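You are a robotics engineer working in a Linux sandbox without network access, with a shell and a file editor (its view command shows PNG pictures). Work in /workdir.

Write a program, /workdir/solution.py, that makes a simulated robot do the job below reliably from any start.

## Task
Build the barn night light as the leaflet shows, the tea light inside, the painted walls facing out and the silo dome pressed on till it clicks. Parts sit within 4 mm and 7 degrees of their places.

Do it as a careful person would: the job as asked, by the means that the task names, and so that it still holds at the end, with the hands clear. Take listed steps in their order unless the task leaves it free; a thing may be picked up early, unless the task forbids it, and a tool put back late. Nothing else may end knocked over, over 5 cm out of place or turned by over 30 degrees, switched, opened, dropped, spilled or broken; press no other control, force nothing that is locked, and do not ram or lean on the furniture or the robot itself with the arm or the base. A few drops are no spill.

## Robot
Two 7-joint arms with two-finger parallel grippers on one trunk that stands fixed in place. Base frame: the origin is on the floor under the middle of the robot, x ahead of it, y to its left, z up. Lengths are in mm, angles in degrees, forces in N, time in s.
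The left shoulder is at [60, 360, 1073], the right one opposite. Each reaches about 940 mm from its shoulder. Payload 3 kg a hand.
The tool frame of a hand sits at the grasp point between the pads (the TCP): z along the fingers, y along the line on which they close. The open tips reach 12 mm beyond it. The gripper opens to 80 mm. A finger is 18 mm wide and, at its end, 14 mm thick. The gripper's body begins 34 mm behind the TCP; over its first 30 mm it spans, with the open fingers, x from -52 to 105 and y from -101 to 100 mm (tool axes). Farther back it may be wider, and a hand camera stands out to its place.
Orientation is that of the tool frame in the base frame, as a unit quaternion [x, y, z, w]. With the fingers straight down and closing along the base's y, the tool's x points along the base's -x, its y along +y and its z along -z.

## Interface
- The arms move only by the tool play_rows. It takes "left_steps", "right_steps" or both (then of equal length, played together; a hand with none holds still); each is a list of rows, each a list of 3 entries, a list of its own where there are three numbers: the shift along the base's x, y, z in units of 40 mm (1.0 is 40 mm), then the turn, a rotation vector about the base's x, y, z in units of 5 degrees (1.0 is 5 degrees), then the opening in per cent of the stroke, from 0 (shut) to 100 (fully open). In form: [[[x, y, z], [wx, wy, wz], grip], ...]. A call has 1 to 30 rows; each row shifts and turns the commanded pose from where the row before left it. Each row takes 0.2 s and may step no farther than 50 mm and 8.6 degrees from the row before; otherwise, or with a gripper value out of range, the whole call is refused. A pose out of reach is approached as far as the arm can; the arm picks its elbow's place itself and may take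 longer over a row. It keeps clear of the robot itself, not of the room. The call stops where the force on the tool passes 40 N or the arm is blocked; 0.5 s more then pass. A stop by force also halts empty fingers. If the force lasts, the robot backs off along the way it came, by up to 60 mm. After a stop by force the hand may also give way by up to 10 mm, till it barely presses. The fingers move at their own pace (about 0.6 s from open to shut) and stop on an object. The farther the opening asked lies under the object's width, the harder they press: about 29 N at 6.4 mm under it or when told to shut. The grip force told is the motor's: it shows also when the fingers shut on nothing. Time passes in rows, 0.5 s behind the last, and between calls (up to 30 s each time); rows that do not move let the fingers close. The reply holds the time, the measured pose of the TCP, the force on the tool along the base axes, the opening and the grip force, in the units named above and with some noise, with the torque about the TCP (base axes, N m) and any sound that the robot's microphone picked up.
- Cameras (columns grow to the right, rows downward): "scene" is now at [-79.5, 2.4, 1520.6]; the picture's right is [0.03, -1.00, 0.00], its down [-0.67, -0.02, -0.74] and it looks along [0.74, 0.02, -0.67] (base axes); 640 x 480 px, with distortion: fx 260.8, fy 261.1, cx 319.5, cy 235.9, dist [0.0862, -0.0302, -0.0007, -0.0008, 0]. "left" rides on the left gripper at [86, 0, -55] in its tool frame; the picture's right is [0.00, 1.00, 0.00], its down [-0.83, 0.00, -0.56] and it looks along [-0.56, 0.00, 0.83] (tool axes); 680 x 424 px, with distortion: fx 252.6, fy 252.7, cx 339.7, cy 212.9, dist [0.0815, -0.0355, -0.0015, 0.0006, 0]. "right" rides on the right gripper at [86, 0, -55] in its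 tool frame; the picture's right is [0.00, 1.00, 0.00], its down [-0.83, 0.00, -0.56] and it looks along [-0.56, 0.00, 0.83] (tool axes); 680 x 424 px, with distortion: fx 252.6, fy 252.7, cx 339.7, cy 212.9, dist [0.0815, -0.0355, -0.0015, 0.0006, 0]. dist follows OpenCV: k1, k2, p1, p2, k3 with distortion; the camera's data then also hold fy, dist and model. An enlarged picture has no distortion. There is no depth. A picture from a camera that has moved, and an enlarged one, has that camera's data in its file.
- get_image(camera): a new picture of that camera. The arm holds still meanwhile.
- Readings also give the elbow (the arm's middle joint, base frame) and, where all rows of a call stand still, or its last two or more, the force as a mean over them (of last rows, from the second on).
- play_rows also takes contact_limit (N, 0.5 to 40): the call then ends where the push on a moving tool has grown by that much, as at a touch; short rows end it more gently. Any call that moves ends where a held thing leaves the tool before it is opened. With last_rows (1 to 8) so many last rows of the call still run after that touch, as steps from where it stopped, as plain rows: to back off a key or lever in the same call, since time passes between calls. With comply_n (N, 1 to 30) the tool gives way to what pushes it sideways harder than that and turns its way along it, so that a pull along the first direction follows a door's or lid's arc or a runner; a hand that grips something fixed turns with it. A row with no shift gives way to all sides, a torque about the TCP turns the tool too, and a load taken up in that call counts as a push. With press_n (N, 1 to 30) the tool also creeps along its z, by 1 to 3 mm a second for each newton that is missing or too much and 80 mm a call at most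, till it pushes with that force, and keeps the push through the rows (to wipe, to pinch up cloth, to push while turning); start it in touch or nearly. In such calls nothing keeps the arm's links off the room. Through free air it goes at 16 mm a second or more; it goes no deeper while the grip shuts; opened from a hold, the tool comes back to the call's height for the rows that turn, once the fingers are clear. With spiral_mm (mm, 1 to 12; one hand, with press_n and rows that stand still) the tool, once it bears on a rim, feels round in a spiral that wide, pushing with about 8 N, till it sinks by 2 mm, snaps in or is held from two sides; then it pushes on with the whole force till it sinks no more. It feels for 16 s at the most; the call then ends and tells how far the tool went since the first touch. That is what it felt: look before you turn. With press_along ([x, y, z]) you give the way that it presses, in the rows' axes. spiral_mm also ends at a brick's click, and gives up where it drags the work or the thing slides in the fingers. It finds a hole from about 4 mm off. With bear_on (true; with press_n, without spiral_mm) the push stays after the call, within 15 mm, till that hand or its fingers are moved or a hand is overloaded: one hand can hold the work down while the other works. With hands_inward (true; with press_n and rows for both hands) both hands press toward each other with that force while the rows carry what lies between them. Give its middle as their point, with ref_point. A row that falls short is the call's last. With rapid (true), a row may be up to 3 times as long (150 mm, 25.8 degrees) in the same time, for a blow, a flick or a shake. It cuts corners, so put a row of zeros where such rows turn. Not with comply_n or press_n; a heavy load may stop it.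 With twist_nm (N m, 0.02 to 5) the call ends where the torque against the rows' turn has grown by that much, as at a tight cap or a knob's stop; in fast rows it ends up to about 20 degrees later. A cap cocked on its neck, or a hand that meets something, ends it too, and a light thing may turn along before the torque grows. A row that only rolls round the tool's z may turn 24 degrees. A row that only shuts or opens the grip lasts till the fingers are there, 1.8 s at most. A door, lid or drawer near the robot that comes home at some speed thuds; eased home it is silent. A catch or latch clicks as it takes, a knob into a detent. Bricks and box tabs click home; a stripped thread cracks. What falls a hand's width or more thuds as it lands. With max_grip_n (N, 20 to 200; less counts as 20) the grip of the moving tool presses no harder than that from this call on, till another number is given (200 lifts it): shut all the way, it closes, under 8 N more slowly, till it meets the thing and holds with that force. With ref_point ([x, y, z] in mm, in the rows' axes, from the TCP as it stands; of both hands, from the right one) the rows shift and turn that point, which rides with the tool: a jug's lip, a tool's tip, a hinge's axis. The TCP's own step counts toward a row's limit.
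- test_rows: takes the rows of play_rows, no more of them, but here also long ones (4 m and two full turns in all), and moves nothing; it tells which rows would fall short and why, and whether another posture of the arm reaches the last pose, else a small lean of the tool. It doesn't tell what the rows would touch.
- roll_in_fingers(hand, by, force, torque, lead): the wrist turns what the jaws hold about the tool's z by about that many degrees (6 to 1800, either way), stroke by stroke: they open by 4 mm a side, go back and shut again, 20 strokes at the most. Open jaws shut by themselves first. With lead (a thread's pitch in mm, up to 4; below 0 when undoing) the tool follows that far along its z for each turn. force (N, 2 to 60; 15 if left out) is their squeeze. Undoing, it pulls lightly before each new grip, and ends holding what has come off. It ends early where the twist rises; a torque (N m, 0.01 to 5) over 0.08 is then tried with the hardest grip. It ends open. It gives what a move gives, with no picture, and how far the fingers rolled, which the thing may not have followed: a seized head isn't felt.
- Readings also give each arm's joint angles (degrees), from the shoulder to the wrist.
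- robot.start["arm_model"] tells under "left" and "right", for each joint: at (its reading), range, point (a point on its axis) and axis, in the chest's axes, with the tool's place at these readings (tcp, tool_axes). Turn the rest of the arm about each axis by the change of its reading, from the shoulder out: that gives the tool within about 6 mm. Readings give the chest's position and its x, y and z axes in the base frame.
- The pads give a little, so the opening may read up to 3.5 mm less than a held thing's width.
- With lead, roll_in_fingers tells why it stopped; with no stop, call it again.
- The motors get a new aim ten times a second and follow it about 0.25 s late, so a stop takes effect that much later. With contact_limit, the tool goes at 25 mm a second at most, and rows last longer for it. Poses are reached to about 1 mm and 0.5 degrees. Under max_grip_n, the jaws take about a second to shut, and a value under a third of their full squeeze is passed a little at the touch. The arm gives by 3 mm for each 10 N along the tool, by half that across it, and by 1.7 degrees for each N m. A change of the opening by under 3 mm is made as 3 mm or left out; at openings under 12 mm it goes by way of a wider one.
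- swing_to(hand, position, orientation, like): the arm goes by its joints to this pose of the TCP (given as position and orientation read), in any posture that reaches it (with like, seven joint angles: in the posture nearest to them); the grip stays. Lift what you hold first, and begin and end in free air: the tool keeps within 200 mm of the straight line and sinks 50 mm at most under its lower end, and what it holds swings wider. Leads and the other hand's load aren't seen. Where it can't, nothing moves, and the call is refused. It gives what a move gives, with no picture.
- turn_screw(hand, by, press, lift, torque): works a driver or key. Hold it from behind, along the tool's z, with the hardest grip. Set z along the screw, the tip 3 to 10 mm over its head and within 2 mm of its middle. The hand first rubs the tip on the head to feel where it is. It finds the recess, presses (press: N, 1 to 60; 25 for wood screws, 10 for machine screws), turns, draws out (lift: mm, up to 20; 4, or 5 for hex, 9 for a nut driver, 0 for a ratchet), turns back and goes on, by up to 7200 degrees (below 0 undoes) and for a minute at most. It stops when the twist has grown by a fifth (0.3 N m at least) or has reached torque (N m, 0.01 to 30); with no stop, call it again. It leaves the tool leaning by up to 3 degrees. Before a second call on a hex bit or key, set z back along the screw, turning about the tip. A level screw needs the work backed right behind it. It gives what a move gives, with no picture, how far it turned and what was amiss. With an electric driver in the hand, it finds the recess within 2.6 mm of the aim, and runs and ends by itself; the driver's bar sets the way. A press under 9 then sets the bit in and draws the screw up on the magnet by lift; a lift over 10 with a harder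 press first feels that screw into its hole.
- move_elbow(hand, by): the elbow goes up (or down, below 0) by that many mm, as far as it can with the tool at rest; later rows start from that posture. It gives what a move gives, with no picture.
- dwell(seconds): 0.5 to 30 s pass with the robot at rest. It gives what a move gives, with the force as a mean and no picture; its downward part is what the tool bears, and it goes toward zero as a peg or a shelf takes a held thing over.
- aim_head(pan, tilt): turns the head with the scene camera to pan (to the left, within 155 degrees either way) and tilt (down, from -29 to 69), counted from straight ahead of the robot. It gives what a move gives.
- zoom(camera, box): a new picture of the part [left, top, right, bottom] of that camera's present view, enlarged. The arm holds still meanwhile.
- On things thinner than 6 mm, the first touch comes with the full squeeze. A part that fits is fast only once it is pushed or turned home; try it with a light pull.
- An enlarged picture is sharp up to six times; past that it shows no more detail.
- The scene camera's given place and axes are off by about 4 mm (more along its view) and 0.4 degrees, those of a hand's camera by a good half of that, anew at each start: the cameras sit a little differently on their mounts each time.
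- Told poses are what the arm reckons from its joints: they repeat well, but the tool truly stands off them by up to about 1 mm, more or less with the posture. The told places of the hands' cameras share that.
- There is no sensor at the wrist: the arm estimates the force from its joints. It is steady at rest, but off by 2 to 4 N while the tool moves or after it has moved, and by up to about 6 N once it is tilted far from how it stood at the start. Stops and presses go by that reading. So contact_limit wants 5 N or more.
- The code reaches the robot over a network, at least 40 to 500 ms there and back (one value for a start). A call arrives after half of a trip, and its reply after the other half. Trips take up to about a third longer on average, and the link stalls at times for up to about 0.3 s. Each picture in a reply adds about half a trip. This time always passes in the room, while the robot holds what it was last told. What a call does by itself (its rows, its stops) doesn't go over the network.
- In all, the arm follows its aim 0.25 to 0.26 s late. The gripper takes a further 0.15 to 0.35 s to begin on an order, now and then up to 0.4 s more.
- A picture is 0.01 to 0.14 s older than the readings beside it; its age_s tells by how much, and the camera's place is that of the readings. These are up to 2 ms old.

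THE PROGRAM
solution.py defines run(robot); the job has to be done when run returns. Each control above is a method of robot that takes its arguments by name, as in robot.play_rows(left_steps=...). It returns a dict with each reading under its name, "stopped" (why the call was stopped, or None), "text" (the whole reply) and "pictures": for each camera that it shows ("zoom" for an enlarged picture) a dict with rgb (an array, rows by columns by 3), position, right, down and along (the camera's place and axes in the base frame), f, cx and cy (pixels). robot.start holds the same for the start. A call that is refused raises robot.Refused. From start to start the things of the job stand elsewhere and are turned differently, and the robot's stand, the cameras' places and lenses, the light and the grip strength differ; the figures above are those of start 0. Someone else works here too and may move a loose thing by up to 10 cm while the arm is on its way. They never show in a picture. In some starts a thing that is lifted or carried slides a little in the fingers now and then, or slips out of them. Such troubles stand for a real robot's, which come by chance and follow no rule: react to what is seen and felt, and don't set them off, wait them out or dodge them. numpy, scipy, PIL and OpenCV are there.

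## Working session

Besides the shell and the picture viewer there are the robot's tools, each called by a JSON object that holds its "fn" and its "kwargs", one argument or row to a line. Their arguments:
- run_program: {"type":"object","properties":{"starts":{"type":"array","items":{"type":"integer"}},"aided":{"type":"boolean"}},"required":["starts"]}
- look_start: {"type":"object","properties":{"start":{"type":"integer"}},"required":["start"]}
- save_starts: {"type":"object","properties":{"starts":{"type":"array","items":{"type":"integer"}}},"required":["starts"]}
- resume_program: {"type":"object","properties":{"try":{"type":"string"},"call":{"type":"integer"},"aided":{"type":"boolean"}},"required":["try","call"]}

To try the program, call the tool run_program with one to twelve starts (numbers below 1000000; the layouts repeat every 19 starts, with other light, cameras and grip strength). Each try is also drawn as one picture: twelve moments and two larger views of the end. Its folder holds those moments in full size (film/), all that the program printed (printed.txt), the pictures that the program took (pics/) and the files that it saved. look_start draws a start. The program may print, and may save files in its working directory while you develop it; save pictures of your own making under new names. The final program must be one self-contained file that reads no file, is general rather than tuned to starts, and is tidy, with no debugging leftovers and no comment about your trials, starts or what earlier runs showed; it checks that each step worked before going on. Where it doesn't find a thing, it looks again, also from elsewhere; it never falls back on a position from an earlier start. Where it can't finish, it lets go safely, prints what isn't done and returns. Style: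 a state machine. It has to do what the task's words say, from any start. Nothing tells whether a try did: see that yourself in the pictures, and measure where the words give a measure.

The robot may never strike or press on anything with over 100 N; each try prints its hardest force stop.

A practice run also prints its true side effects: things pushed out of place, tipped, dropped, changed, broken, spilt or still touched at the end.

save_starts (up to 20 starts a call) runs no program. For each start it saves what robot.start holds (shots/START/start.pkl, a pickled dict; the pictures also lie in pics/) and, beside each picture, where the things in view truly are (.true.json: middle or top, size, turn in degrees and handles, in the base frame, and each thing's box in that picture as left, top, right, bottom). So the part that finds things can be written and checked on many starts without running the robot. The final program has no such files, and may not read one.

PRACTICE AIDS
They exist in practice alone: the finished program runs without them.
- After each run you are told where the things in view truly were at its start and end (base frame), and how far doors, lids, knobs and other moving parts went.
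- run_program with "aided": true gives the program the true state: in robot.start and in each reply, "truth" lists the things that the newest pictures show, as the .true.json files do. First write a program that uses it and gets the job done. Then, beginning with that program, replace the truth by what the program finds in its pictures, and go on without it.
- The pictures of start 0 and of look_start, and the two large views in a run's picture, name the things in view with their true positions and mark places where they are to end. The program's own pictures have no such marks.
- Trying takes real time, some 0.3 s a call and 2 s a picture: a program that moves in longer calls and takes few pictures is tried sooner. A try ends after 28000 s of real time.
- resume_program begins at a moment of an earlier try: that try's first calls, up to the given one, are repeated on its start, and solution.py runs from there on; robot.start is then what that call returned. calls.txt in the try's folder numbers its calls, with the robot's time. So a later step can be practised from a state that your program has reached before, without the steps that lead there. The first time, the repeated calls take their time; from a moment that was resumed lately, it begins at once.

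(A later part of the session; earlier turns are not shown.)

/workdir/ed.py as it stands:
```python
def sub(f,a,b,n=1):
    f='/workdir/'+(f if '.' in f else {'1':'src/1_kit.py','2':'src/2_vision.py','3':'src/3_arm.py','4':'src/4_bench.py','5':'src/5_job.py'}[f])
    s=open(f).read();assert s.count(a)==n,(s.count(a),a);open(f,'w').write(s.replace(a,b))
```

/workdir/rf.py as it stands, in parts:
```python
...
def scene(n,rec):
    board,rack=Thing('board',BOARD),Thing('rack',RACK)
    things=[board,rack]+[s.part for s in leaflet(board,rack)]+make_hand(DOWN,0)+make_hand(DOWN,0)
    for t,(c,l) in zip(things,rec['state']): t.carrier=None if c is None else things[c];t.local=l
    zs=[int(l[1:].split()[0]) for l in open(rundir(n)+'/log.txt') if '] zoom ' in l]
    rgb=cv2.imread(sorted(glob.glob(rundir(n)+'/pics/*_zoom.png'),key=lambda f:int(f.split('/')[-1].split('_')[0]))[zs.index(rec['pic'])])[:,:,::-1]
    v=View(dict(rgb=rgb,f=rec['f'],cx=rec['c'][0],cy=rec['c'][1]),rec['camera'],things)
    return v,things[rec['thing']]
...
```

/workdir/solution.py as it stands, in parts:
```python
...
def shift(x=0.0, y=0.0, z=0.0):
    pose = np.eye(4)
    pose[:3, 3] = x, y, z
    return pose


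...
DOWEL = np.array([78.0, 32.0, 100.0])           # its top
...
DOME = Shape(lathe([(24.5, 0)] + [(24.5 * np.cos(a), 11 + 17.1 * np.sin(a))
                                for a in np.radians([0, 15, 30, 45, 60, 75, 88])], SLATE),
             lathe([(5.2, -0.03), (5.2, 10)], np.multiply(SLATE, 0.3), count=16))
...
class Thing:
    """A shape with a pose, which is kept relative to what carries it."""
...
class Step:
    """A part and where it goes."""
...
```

```bash
cd /workdir && ./lg.sh 050_start1101 348 368 330 | grep -v "fit#.*rack"; sed -n 1,175p src/3_arm.py
```

```text
[348 757] fit#245 upper white ring 0.95/114/0.88 [0.93 -0.32 0. 0. 0. 0. ] @ [634.68 -193.27 740.03] 15.0 true-err [-0.32 0.73 0.03] -77.0 tilt 0
[349 759] r 7 [0.9 -0.3 -38.3] -> [634.4, -193.0, 791.2] F [-3.4, -0.3, -0.6] o 59.0 g 0.2 
[350 759] fit#246 upper white ring 0.91/118/0.82 [-0.17 -0.24 0. 0. 0. 0. ] @ [634.5 -193.52 740.03] 15.0 true-err [-0.5 0.48 0.03] -77.0 tilt 0
[351 762] r 8 [0.1 -0.1 -17.6] 9.0 -> [634.5, -192.8, 773.3] F [-1.3, 1.4, -2.6] o 59.0 g 0.1 
[352 763] r 4 [0.1 -0.1 -4. ] 9.0 -> [634.7, -192.9, 769.8] F [-0.7, 0.5, -1.0] o 59.0 g 0.1 
[353 765] r 2 [0 0 0] -> [634.6, -192.9, 769.8] F [-0.7, 0.6, -1.0] o 44.0 g 42.0 
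[354 767] r 6 [-0.1 0.2 14.2] -> [634.6, -193.0, 783.6] F [-1.2, -0.1, -0.6] o 44.0 g 42.4 
[354 767] == carry upper white ring
[355 770] r 10 [0. -0.1 207.1] -> [635.0, -193.2, 991.4] F [0.6, 1.1, -1.7] o 44.0 g 42.5 
[356 772] r 10 [60. 205.6 -0.1] -> [694.5, 12.1, 990.6] F [-1.3, -0.6, -0.8] o 44.0 g 41.7 
[357 774] r 6 [0.1 0.2 -67. ] -> [694.5, 13.2, 923.5] F [-0.9, 1.1, -1.3] o 44.0 g 42.2 
[357 774] == insert upper white ring
[358 774] fit#247 board 0.91/216/0.86 [0.83 -0.72 -0.17 0. 0. 0.05] @ [662.98 89.63 761.83] -89.6 true-err [-1.02 0.63 -0.17] 0.4 tilt 0
[358 774] fit#248 upper white ring 0.76/97/0.63 [-0.44 0.27 -0.11 0.02 0.03 -0. ] @ [693.87 13.18 894.1 ] 45.4 true-err [-1.09 0.22 0.1 ] -76.6 tilt 0
[358 774] fit#249 upper white ring 0.82/97/0.73 [-0.21 0.27 2.13 0.02 -0.06 0. ] @ [694.08 13.37 893.61] 45.4 true-err [-0.9 0.4 -0.39] -76.6 tilt 0
[358 774] fit#250 upper white ring 0.67/98/0.55 [0.1 0.25 4.51 0.02 -0.07 0. ] @ [694.31 13.59 892.99] 45.4 true-err [-0.66 0.62 -1.01] -76.6 tilt 0
[359 778] r 11 [1.5 -0.7 -27. ] 9.0 -> [696.8, 11.7, 896.4] F [-0.6, 1.3, -1.9] o 44.0 g 41.9 
[360 778] fit#251 board 0.94/172/0.91 [-0.01 -0.03 -0.2 0. 0. 0.01] @ [662.97 89.6 761.8 ] -89.6 true-err [-1.03 0.6 -0.2 ] 0.4 tilt 0
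[360 778] fit#252 upper white ring 0.86/94/0.79 [-0.18 -0.01 0.11 -0.01 -0.09 0. ] @ [696.06 11.56 866.85] 45.4 true-err [-0.92 -0.42 -0.15] -76.6 tilt 0
[360 778] fit#253 upper white ring 0.87/95/0.81 [-0.14 -0. 2.64 -0.01 -0.13 0. ] @ [696.1 11.6 866.76] 45.4 true-err [-0.89 -0.38 -0.24] -76.6 tilt 0
[361 785] r 30 [-0.1 0.2 -31.1] 9.0 -> [696.2, 12.0, 865.4] F [-1.7, 1.4, -2.0] o 44.0 g 42.1 
[362 789] r 17 [0. 0. -15.4] 9.0 -> [696.6, 11.9, 852.0] F [-1.3, 1.3, 0.5] o 44.0 g 42.0 
[362 789] == release upper white ring
[363 790] r 2 [0 0 0] -> [696.9, 12.8, 852.8] F [-2.0, 0.4, -0.5] o 56.0 g 0.0 stopped in row 1 (right hand): the force on the tool passed its limit at 81 N (the readings are from after the stop); the commanded pose is now the measured one
[364 792] r 8 [0. 0. 60.] -> [696.1, 11.8, 912.0] F [-0.9, 2.1, 0.0] o 56.2 g 0.0 
[364 792] == check upper white ring
[365 794] r 5 [-0.6 -0.8 60.3] -> [695.7, 11.4, 972.0] F [-2.0, 1.0, -2.0] o 56.2 g 0.1 
[366 796] r 6 [-23.8 -40.9 5.2] -> [672.2, -29.7, 977.1] F [-0.6, 1.6, -1.7] o 56.2 g 0.0 
[367 796] fit#254 board 0.89/253/0.88 [0.34 0.27 0.17 0. 0. 0.13] @ [663.31 89.87 762.17] -89.4 true-err [-0.69 0.87 0.17] -0.4 tilt 0
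[367 796] fit#255 upper white ring 0.99/107/0.96 [0.38 -0.21 1.07 1.01 1.9 -0. ] @ [695.87 11.8 823.24] -89.4 true-err [-1.39 0.3 1.23] -29.4 tilt 0
[367 796] PRINT The upper white ring is on the board.
[367 796] == choose upper white ring
[367 796] == survey dome
[368 798] move_ r 0 -> [672.3, -29.9, 977.6] F [-1.9, 1.6, -1.9] o 56.2 g 0.0 right hand out of reach, approached as far as the arm can: row 1
# --------------------------------------------------------------------- moving

DOWN = turn(y=180)          # the tool with its fingers straight down
PAD_MIDDLE = 3.5            # ahead of the TCP
PAD = np.array([point for point in grid(range(-8, 9), [0], range(-5, 12)) if abs(point).sum() < 18])
FAST, STEADY, SLOW, CREEP = 32.0, 12.0, 2.5, 0.45      # mm a row
SOFT_GRIP, FULL_GRIP = 20, 200      # N at most; the tea light's thin shell takes only the first


class Trouble(Exception):
    """Something did not go as planned; the job looks afresh and goes on."""


def lean_of(pose):
    """The rotation vector that tips a tool from straight down to this pose."""
    axis = np.cross(-UP, pose[:3, 2])
    return unit(axis) * np.degrees(np.arctan2(norm(axis), -pose[2, 2]))


def twist_of(pose):
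    return yaw_of(turn(*-lean_of(pose)) @ pose @ DOWN)


def raised(pose, by):
    return shift(z=by) @ pose


def backed(tool, by):
    """The tool drawn back as steeply as its pads can slide along what is between them."""
    return shift(*by * unit(UP - tool[2, 1] * tool[:3, 1])) @ tool


def make_hand(pose, opening):
    palm = Thing("hand", PALM, None, pose)
    return [palm] + [Thing("finger", FINGER, palm, turn(z=side) @ shift(y=opening / 2)) for side in (0, 180)]


class Arm:
    """One arm with its hand and its camera."""

    def __init__(self, robot, side):
        start = robot.start
        self.robot, self.side, self.sign = robot, side, 1 if side == "left" else -1
        self.shoulder = np.add(start["chest position"], start["arm_model"][side]["point"][0])
        self.hand = make_hand(DOWN, 0)
        self.palm = self.hand[0]
        self.clicked = self.laden = False
        self.aim = DOWN         # the pose last asked for, from which the next rows count
        self.read(start)
        self.grip = min(self.opening, 80.0)
        self.told_mount = inv(self.pose) @ camera_of(start["pictures"][side])
        self.mount = self.told_mount
        self.rest = shift(430, 520 * self.sign, 1050) @ DOWN

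    @property
    def pose(self):
        return self.palm.pose

    def read(self, reply):
        pose = shift(*reply[f"{self.side}_position"])
        pose[:3, :3] = Rotation.from_quat(reply[f"{self.side}_orientation"]).as_matrix()
        self.palm.pose = pose
        lag = six_of(inv(self.aim) @ pose)
        followed = not reply.get("stopped") and norm(lag[:3]) < 1.6 and norm(lag[3:]) < 0.7
        self.aim = self.aim @ motion(lag / 4) if followed else pose
        self.opening, self.joints = reply[f"{self.side}_opening"], reply[f"{self.side}_joint angles"]
        for finger, model in zip(self.hand[1:], make_hand(pose, self.opening)[1:]):
            finger.local = model.local
        self.force = reply[f"{self.side}_wrist_force"]
        self.clicked |= any(sound in str(reply.get("heard")) for sound in ("snap", "click"))

    def holds(self, width):
        return self.laden and -4.5 < self.opening - width < 1.5

    def posture(self, pose):
        """With the elbow up at this pose: the reach to spare, the wrist's bend and roll, the forearm's swivel."""
        upper_arm, lower_arm, elbow_kink = 326.6, 392.8, np.radians(12.1)
        along = pose[:3, 2]
        to_flange = pose[:3, 3] - 207 * along - self.shoulder
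        forearm = unit(to_flange)
        for _ in range(3):
            crank = unit((forearm @ along) * along - forearm)
            to_wrist = to_flange + 88 * crank
            length = norm(to_wrist)
            cosine = (length ** 2 + lower_arm ** 2 - upper_arm ** 2) / (2 * length * lower_arm)
            rise = np.arcsin(to_wrist[2] / length) - np.arccos(min(cosine, 1)) - elbow_kink
            forearm = np.append(np.cos(rise) * unit(to_wrist[:2]), np.sin(rise))
        bent, down = (unit(way - (way @ forearm) * forearm) for way in (along, -UP))
        roll = self.sign * np.degrees(np.arctan2(pose[:3, 1] @ crank, pose[:3, 0] @ crank))
        return upper_arm + lower_arm - length, angle(forearm, along), wrap(roll + 45) - 45, angle(bent, down)

    def strain(self, pose):
        """How near a pose is to the arm's limits: 0 if it is easy, inf if it is beyond them."""
        spare, bend, roll, swivel = self.posture(pose)
        margins = np.array([spare - 4, bend - 14, 156 - abs(roll + 45), 130 - swivel])
        if margins.min() < 0:
            return np.inf
        return 3 * (np.maximum(1 - margins / 22, 0) ** 2).sum()

    def effort(self, tool):
        """The strain of working at this pose and of coming to it from above."""
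        above = raised(tool, 1000 - tool[2, 3]) if tool[2, 3] < 900 else tool
        return max(self.strain(tool), self.strain(above) / 2) + abs(self.posture(tool)[2]) / 150

    def line(self, start, goal, step=FAST):
        """One pose a row from start to goal, turning the way that the wrist can."""
        roll = self.sign * (self.posture(goal)[2] - self.posture(start)[2])
        twist = wrap(twist_of(goal) - twist_of(start) - roll) + roll
        way, tipping = goal[:3, 3] - start[:3, 3], lean_of(goal) - lean_of(start)
        count = int(np.ceil(max(norm(way) / step, np.hypot(twist, norm(tipping)) / 7, 1)))
        paces = np.r_[0.25, 0.6, np.ones(count - 1), 0.6, 0.25] if step > SLOW else np.ones(count)
        return [shift(*start[:3, 3] + t * way) @ turn(*lean_of(start) + t * tipping)
                @ turn(z=twist_of(start) + t * twist) @ DOWN for t in np.cumsum(paces) / paces.sum()]

    def move(self, *legs, opening=None, touch=None):
        """Goes through the legs, each (pose, mm a row). True if a touch of that force ended it."""
        poses = [self.aim]
        for goal, step in legs:
            poses += self.line(poses[-1], goal, step)
        if opening is not None:
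            self.grip = opening
        places = np.round([pose[:3, 3] for pose in poses], 1)       # the robot counts in tenths of a mm
        rows = [[(way / 40).tolist(), (six_of(b @ inv(a))[3:] / 5).tolist(), self.grip / 0.8]
                for way, a, b in zip(np.diff(places, axis=0), poses, poses[1:])]
        limit = {"contact_limit": touch} if touch else {}
        for first in range(0, len(rows), 30):
            reply = self.robot.play_rows(**{f"{self.side}_steps": rows[first:first + 30]}, **limit)
            self.aim, width = poses[min(first + 30, len(rows))], self.opening
            self.read(reply)
            if reply["stopped"]:
                if touch and "force" in reply["stopped"]:
                    return True
                self.laden &= "left the tool" not in reply["stopped"]
                raise Trouble(reply["stopped"])
            if self.laden and self.opening < width - 5:
                raise Trouble(f"the {self.side} hand is losing its hold")
        return False

    def push(self, force):
        """Pushes down till something clicks or the force is reached, and eases off again."""
        depth = 0
        while not self.clicked and self.force[2] < force and depth < 24:
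            self.move((raised(self.aim, -2), CREEP))
            depth += 2
        self.move((raised(self.aim, max(depth - 2, 0)), SLOW / 2))

    def wipe(self, way):
        """Goes that way while pressing down lightly."""
        count = int(norm(way) / 7) + 1
        rows = [[(way / count / 40).tolist(), [0, 0, 0], self.grip / 0.8]] * count
        self.read(self.robot.play_rows(**{f"{self.side}_steps": rows}, press_n=8, press_along=[0, 0, -1]))

    def set_grip(self, opening, force=FULL_GRIP):
        self.grip, self.laden = opening, not opening
        rows = [[[0, 0, 0], [0, 0, 0], opening / 0.8]] * 2
        self.read(self.robot.play_rows(**{f"{self.side}_steps": rows}, max_grip_n=force))

    def shut_on(self, part):
        self.set_grip(0, SOFT_GRIP if part.shape is TEA_LIGHT else FULL_GRIP)

    def raise_elbow(self):
        if abs(self.joints[2]) > 25:
            self.read(self.robot.move_elbow(hand=self.side, by=300))

    def swing_to_rest(self):
        self.read(self.robot.swing_to(hand=self.side, position=self.rest[:3, 3].tolist(),
                                      orientation=[0, 1, 0, 0], like=[-23, -10, 0, 135, 0, 55, -23]))


# --------------------------------------------------------------- the leaflet


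@dataclass
class Grasp:
    pose: np.ndarray        # the tool in the part's frame
```

```bash
cd /workdir && for f in keep/0*/log.txt; do awk -v f=$f '/ == /{st=$4" "$5" "$6" "$7} /passed its limit/{match($0,/limit at [0-9]+ N/); print f, $1, st, $3,$4,$5,$6,$7,$8, substr($0,RSTART,RLENGTH)}' $f; done | sed 's/keep\///; s/\/log.txt//' | tail -40; ls keep | wc -l
```

```text
020_start20 [96 pick right wall  play_ l 7 [ -0.6 0.2 limit at 50 N
020_start20 [96 pick right wall  TROUBLE stopped in row 6 (left limit at 50 N
023_start13 [953 release right fence  play_ l 2 [0 0 0] limit at 40 N
026_start35 [43 release tea light  play_ l 2 [0 0 0] limit at 40 N
026_start42 [43 release tea light  play_ l 2 [0 0 0] limit at 40 N
026_start43 [43 release tea light  play_ l 2 [0 0 0] limit at 40 N
026_start44 [43 release tea light  play_ l 2 [0 0 0] limit at 40 N
029_start67 [733 slide right pine  play_ l 6 [26.81 22.5 0. limit at 40 N
031_start100 [396 pick left sunflower  play_ l 2 [0 0 0] limit at 40 N
050_start1101 [363 release upper white ring play_ r 2 [0 0 0] limit at 81 N
156
```

```bash
cd /workdir && cat pic.py; grep -h -A1 "== release.*ring" keep/050_*/log.txt | grep play_ | sed -E 's/ q \[[^]]*\]//' | cut -c1-130 | head -12; grep -h -B1 "== release upper white ring" keep/050_*/log.txt | grep play_ | sed -E 's/ q \[[^]]*\]//' | cut -c1-170; sed -n 176,222p src/3_arm.py
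```

```text
# pic.py RUN_START:call ... -> m.png with the zoom picture at or after that call
import sys,glob,cv2,numpy as np
from dev import show
ims=[]
for a in sys.argv[1:]:
    n,c=a.split(':');d=(glob.glob('/workdir/keep/%03d_start%s'%(int(n.split('_')[0]),n.split('_')[1]))+glob.glob('/workdir/runs/%03d_start%s'%(int(n.split('_')[0]),n.split('_')[1])))[0]
    zs=[int(l[1:].split()[0]) for l in open(d+'/log.txt') if '] zoom ' in l];i=min(i for i,z in enumerate(zs) if z>=int(c))
    im=cv2.imread(sorted(glob.glob(d+'/pics/*_zoom.png'),key=lambda f:int(f.split('/')[-1].split('_')[0]))[i])[:,:,::-1]
    s=min(680/im.shape[1],424/im.shape[0]);im=cv2.resize(im,None,fx=s,fy=s);o=np.zeros((424,680,3),np.uint8);o[:im.shape[0],:im.shape[1]]=im[:424,:680];ims.append(o);print(zs[i])
show(ims,2)
[126 269] play_ r 2 [0 0 0]  -> [773.8, -336.0, 769.5] F [-0.4, -0.9, 1.3] o 56.3 g 0.0 
[309 678] play_ r 2 [0 0 0]  -> [720.0, 49.8, 830.8] F [-0.5, -1.4, 1.1] o 56.3 g 0.0 
[336 734] play_ r 2 [0 0 0]  -> [719.4, 49.3, 830.8] F [-0.6, -1.4, 1.2] o 55.4 g 0.2 
[362 791] play_ r 2 [0 0 0]  -> [720.1, 50.0, 850.0] F [-0.5, -0.8, 0.2] o 56.3 g 0.0 
[288 605] play_ r 2 [0 0 0]  -> [711.1, 40.9, 830.2] F [-0.3, 0.5, 0.2] o 56.0 g 0.1 
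[315 658] play_ r 2 [0 0 0]  -> [711.7, 39.2, 830.8] F [-0.4, 0.9, 1.7] o 56.0 g 0.0 
[341 712] play_ r 2 [0 0 0]  -> [711.3, 41.3, 851.4] F [-1.0, -0.4, 1.9] o 56.1 g 0.2 
[128 251] play_ r 2 [0 0 0]  -> [605.1, -480.7, 769.8] F [1.0, -1.1, -2.9] o 55.6 g 0.1 
[302 619] play_ r 2 [0 0 0]  -> [671.4, -39.8, 830.7] F [1.6, -2.1, -1.1] o 55.6 g 0.1 
[329 670] play_ r 2 [0 0 0]  -> [670.9, -40.9, 831.1] F [0.3, -0.1, -1.5] o 56.1 g 0.2 
[356 725] play_ r 2 [0 0 0]  -> [670.1, -41.2, 852.0] F [0.3, -2.3, 0.1] o 55.9 g 0.0 
[126 247] play_ r 2 [0 0 0]  -> [785.0, -324.0, 767.6] F [-0.8, -0.6, 2.9] o 56.1 g 0.1 
[125 267] play_ r 10 [ 0.4  0.  -6.6] 9.0 -> [773.8, -336.0, 769.5] F [-1.4, -1.1, 5.4] o 45.2 g 30.1 
[361 790] play_ r 17 [  0.    0.  -15.4] 9.0 -> [720.3, 50.0, 851.4] F [-0.1, -1.7, 5.8] o 45.2 g 30.0 
[340 710] play_ r 17 [  0.    0.  -15.4] 9.0 -> [711.4, 41.3, 851.4] F [-2.0, -1.2, 5.8] o 45.1 g 32.2 
[355 723] play_ r 17 [  0.    0.  -15.4] 9.0 -> [670.2, -41.2, 852.0] F [-0.3, -2.2, 5.4] o 44.9 g 34.0 
[125 246] play_ r 11 [ 0.4  0.  -6.9] 9.0 -> [785.3, -324.3, 769.9] F [-1.1, -0.1, 6.0] o 45.0 g 30.0 
[370 745] play_ r 17 [  0.    0.  -15.4] 9.0 -> [715.3, 33.8, 851.5] F [0.9, -0.5, 7.1] o 45.0 g 28.8 
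[362 789] play_ r 17 [  0.    0.  -15.4] 9.0 -> [696.6, 11.9, 852.0] F [-1.3, 1.3, 0.5] o 44.0 g 42.0 
[342 754] play_ r 17 [  0.    0.  -15.4] 9.0 -> [719.4, 15.4, 851.6] F [0.4, -1.0, 7.1] o 44.8 g 34.5 
[355 738] play_ r 17 [  0.    0.  -15.5] 9.0 -> [653.8, -105.4, 851.9] F [-2.2, -0.2, 6.8] o 44.9 g 28.0 
[340 774] play_ r 17 [  0.    0.  -15.4] 9.0 -> [716.8, 37.4, 851.5] F [0.1, -0.4, 4.2] o 44.2 g 28.1 
[423 894] play_ r 17 [  0.    0.  -15.4] 9.0 -> [698.1, 16.4, 851.1] F [0.3, -2.0, 7.0] o 44.0 g 42.1 
[353 779] play_ r 17 [  0.    0.  -15.4] 9.0 -> [663.6, -42.0, 851.2] F [-1.7, -1.2, 3.8] o 44.9 g 41.8 
[374 830] play_ r 17 [  0.    0.  -15.4] 9.0 -> [696.3, 10.9, 851.2] F [-0.3, 0.3, 5.6] o 44.9 g 42.3 
[127 261] play_ r 10 [ 0.2  0.  -6.7] 9.0 -> [605.1, -348.1, 769.9] F [-0.4, 0.5, 2.5] o 44.4 g 27.3 
[376 825] play_ r 17 [  0.    0.  -15.4] 9.0 -> [707.8, 14.5, 851.9] F [-0.6, 0.0, 2.8] o 44.4 g 27.0 
    width: float
    cost: float
    margin: float = 12.0

    @property
    def opening(self):
        return min(self.width + self.margin, 80)


def grasps(width, heights, ways=(0, 180), leans=(0, 6, 13, 20, 28, 36), at=(0, 0), cost=0):
    """Grasps with the pads' middle at one of the heights, of which the first is best.

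    Way 0 closes along the part's y; the tool leans about the line on which it closes.
    """
    return [Grasp(shift(*at, height) @ turn(z=way) @ turn(y=lean) @ DOWN @ shift(z=-PAD_MIDDLE),
                  width, cost + abs(lean) / 20 + rank / 2)
            for rank, height in enumerate(heights) for way in ways
            for lean in sorted({side * lean for lean in leans for side in (-1, 1)})]


ANY_TURN = tuple(range(0, 360, 15))
GRASPS = {
    TEA_LIGHT: grasps(36, (14.5, 16), (0,)),
    GABLE: grasps(8, (80,), leans=(0, 10, 20)) + grasps(8, (91, 94, 97), leans=(0,), cost=9),
    WALL: grasps(8, (45, 48.5), leans=(0,)),
    ROOF: grasps(22, (61, 62.5), (90, -90), (0, 10, 20, 28, 36, 44, 52, 60)),
    CUPOLA: grasps(34, (21.5,), (0, 90, 180, -90)),
    HEART: grasps(8, (20, 24)),
    WHITE_RING: grasps(46, (26,), (0,), (0, 10, 20)),
    RED_RING: grasps(46, (26,), (0,), (0, 10, 20)),
    DOME: grasps(49, (11.5, 13), (0,)),
    SUNFLOWER: grasps(8, (42,)),
    PINE: grasps(8, (60, 68)),
    FENCE: grasps(56, (23, 28), (90, -90)) + grasps(8, (28,)),
}
HAULING_GRASPS = {
    **GRASPS,
    BOARD: grasps(10, (78, 88), ANY_TURN, (0, 15, 28, 40, 50), DOWEL[:2]),
    ROOF: [replace(grasp, margin=26) for end in (-52, -40, 40, 52) for skew in range(-24, 25, 12) for grasp in
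           grasps(22, (63,), (skew - 90, skew + 90), range(30, 63, 4), (0, end), abs(end) / 9 + abs(skew) / 3)],
}


def pinches(ways, *spots):
    """Poses of the tool all round the lines that run these ways through each of the spots (x, z) and its mirror."""
    return [shift(x, 0, z) @ across @ grasp.pose for x, z in sorted(set(mirrored(*spots))) for across in ways
            for grasp in grasps(0, (0,), leans=range(0, 181, 15))]
```

```bash
cd /workdir && export OMP_NUM_THREADS=1 && python - <<'E'
from ed import sub
sub('3',"""        return Step(Thing(name, shape), board, shift(*DOWEL[:2], height), (over,), max(over - 60.5, 0),
                    clicks=shape is DOME)
""","""        short = 0 if shape is DOME else max(over - 60.5, 1.5)      # a ring slides the rest of the way
        return Step(Thing(name, shape), board, shift(*DOWEL[:2], height), (over,), short, clicks=shape is DOME)
""")
sub('3',"# the hand has no room to take it lower than this","# it is let go so far over its seat")
E
python judge.py 050 | tail -14 | cut -c1-220; python lu.py 050 | cut -c1-250; awk 'length>120' src/*.py; ./build.sh final; timeout 200 python fake.py 3 2>&1 | tail -1 | cut -c1-250; diff src/2_vision.py src_v7/2_vision.py | grep '^<' ; diff src/4_bench.py src_v7/4_bench.py | grep '^<'; md5sum solution.py; rm -rf src_v9; cp -r src src_v9; cp solution.py solution_v9_final.py
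```

```text
050_start1000 469 left pine x1 [0.89, 0.91] SAG 3.0
050_start1030 98 cupola x1 [0.82, 0.84] SAG 2.9 | 258 heart x1 [0.58, 0.91] SAG 2.6 | 469 left fence x1 [0.74, 0.8] SAG 7.0
050_start1066 472 left pine x1 [0.97, 0.98] SAG 2.7
050_start1078 262 cupola x2 [0.77, 0.78, 0.81] 
050_start1101 38 tea light x1 [0.53, 0.64]  | 472 left pine x1 [0.92, 0.93] SAG 12.6
050_start1107 388 left sunflower x2 [0.85, 0.83, 0.83] 
050_start1112 520 right fence x2 [0.78, 0.78, 0.76] 
050_start1125 489 right fence x2 [0.72, 0.74, 0.7] 
050_start1151 74 front gable x7 [0.92, 0.84, 0.91] 
050_start1161 465 left pine x1 [0.89, 0.94] SAG 1.6
050_start1196 38 tea light x1 [0.51, 0.66] 
050_start144 174 left wall x4 [0.92, 0.95, 0.96]  | 241 roof x1 [0.83, 0.83] SAG 3.8 | 267 cupola x2 [0.61, 0.64, 0.76] SAG 3.4
2152 final.py
3 HAUL rack [790. 377. -66.]>[714. 401. -66.]; aside cupola r [ 616. -420.]; HAUL board [776.  23. -97.]>[652.  55. -98.]; HAUL rack [714. 401. -66.]>[782. 401. -66.]; All parts are on. {} sim 938s calls 361 cpu 10
< TABLE_HEIGHT, TABLE_COLOUR = 740.0, np.array([122.0, 147.0, 159.0])
< SEARCHED = np.arange(520, 1040, 4.0), np.arange(-660, 700, 4.0)     # x and y of the table in reach
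<     def __init__(self, picture, camera, things):
<         self.camera, self.eye, self.things = camera, camera[:3, 3], things
<         depth = (self.eye[2] - TABLE_HEIGHT + 3) / np.maximum(-rays[:, 2], 1e-3)
<         colour = np.tile(TABLE_COLOUR, (len(rays), 1))
<         """Undoes the camera's exposure and colour cast, going by the table top."""
<         pixels = self.project(np.stack(np.meshgrid(*SEARCHED, TABLE_HEIGHT), -1)[::2, 15::2, 0])
<         colours, commonest = self.sample(self.rgb, pixels)[self.shows(pixels)], TABLE_COLOUR
<         for _ in range(8):
<             commonest = np.median(colours[np.argsort(-unit(colours) @ commonest)[:len(colours) // 3]], 0)
<         self.rgb *= TABLE_COLOUR / commonest
<         alike *= alike > self.likeness(TABLE_COLOUR)
<             sunk = thing.corners()[:, 2].min() < TABLE_HEIGHT - 5
<         shown = view.shows(pixels) & (on_table(view.on_level(pixels, TABLE_HEIGHT)) > 4)
<                 thing.local = shift(*seed[:2], TABLE_HEIGHT + level) @ turn(z=yaw) @ stance
<         return View(picture, camera, self.things + hands)
<             view = View(blank, pose @ arm.mount, self.things)
<         view.balance()
<             while views and not thing.known:
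<                 views[0].balance()
<                 self.search(views.pop(0), thing)
<         bare = (norm(unit(colours) - unit(TABLE_COLOUR)) < 0.06) & (norm(colours) > 0.75 * norm(TABLE_COLOUR))
<         large = thing.shape.radius > 60     # on such a one an error in the camera's height spoils the match
<         best_share = 0.2 if large else 0.62
<         if large and thing.known:
<             thing.local = best if fit([view], thing, (12, 12, 12, 0.5, 0.5, 1), 5).good(0.62) else None
<         bare = (self.overview.sample(self.overview.likeness(TABLE_COLOUR), pixels) > 0.4) & self.overview.shows(pixels)
dd8acbdf5b88174944cc512419f99393  solution.py
```

```bash
cd /workdir && md5sum solution.py solution_v9_final.py && wc -l solution.py && ls runs | tail -5
```

```text
dd8acbdf5b88174944cc512419f99393  solution.py
dd8acbdf5b88174944cc512419f99393  solution_v9_final.py
2152 solution.py
050_start1125
050_start1151
050_start1161
050_start1196
050_start144
```

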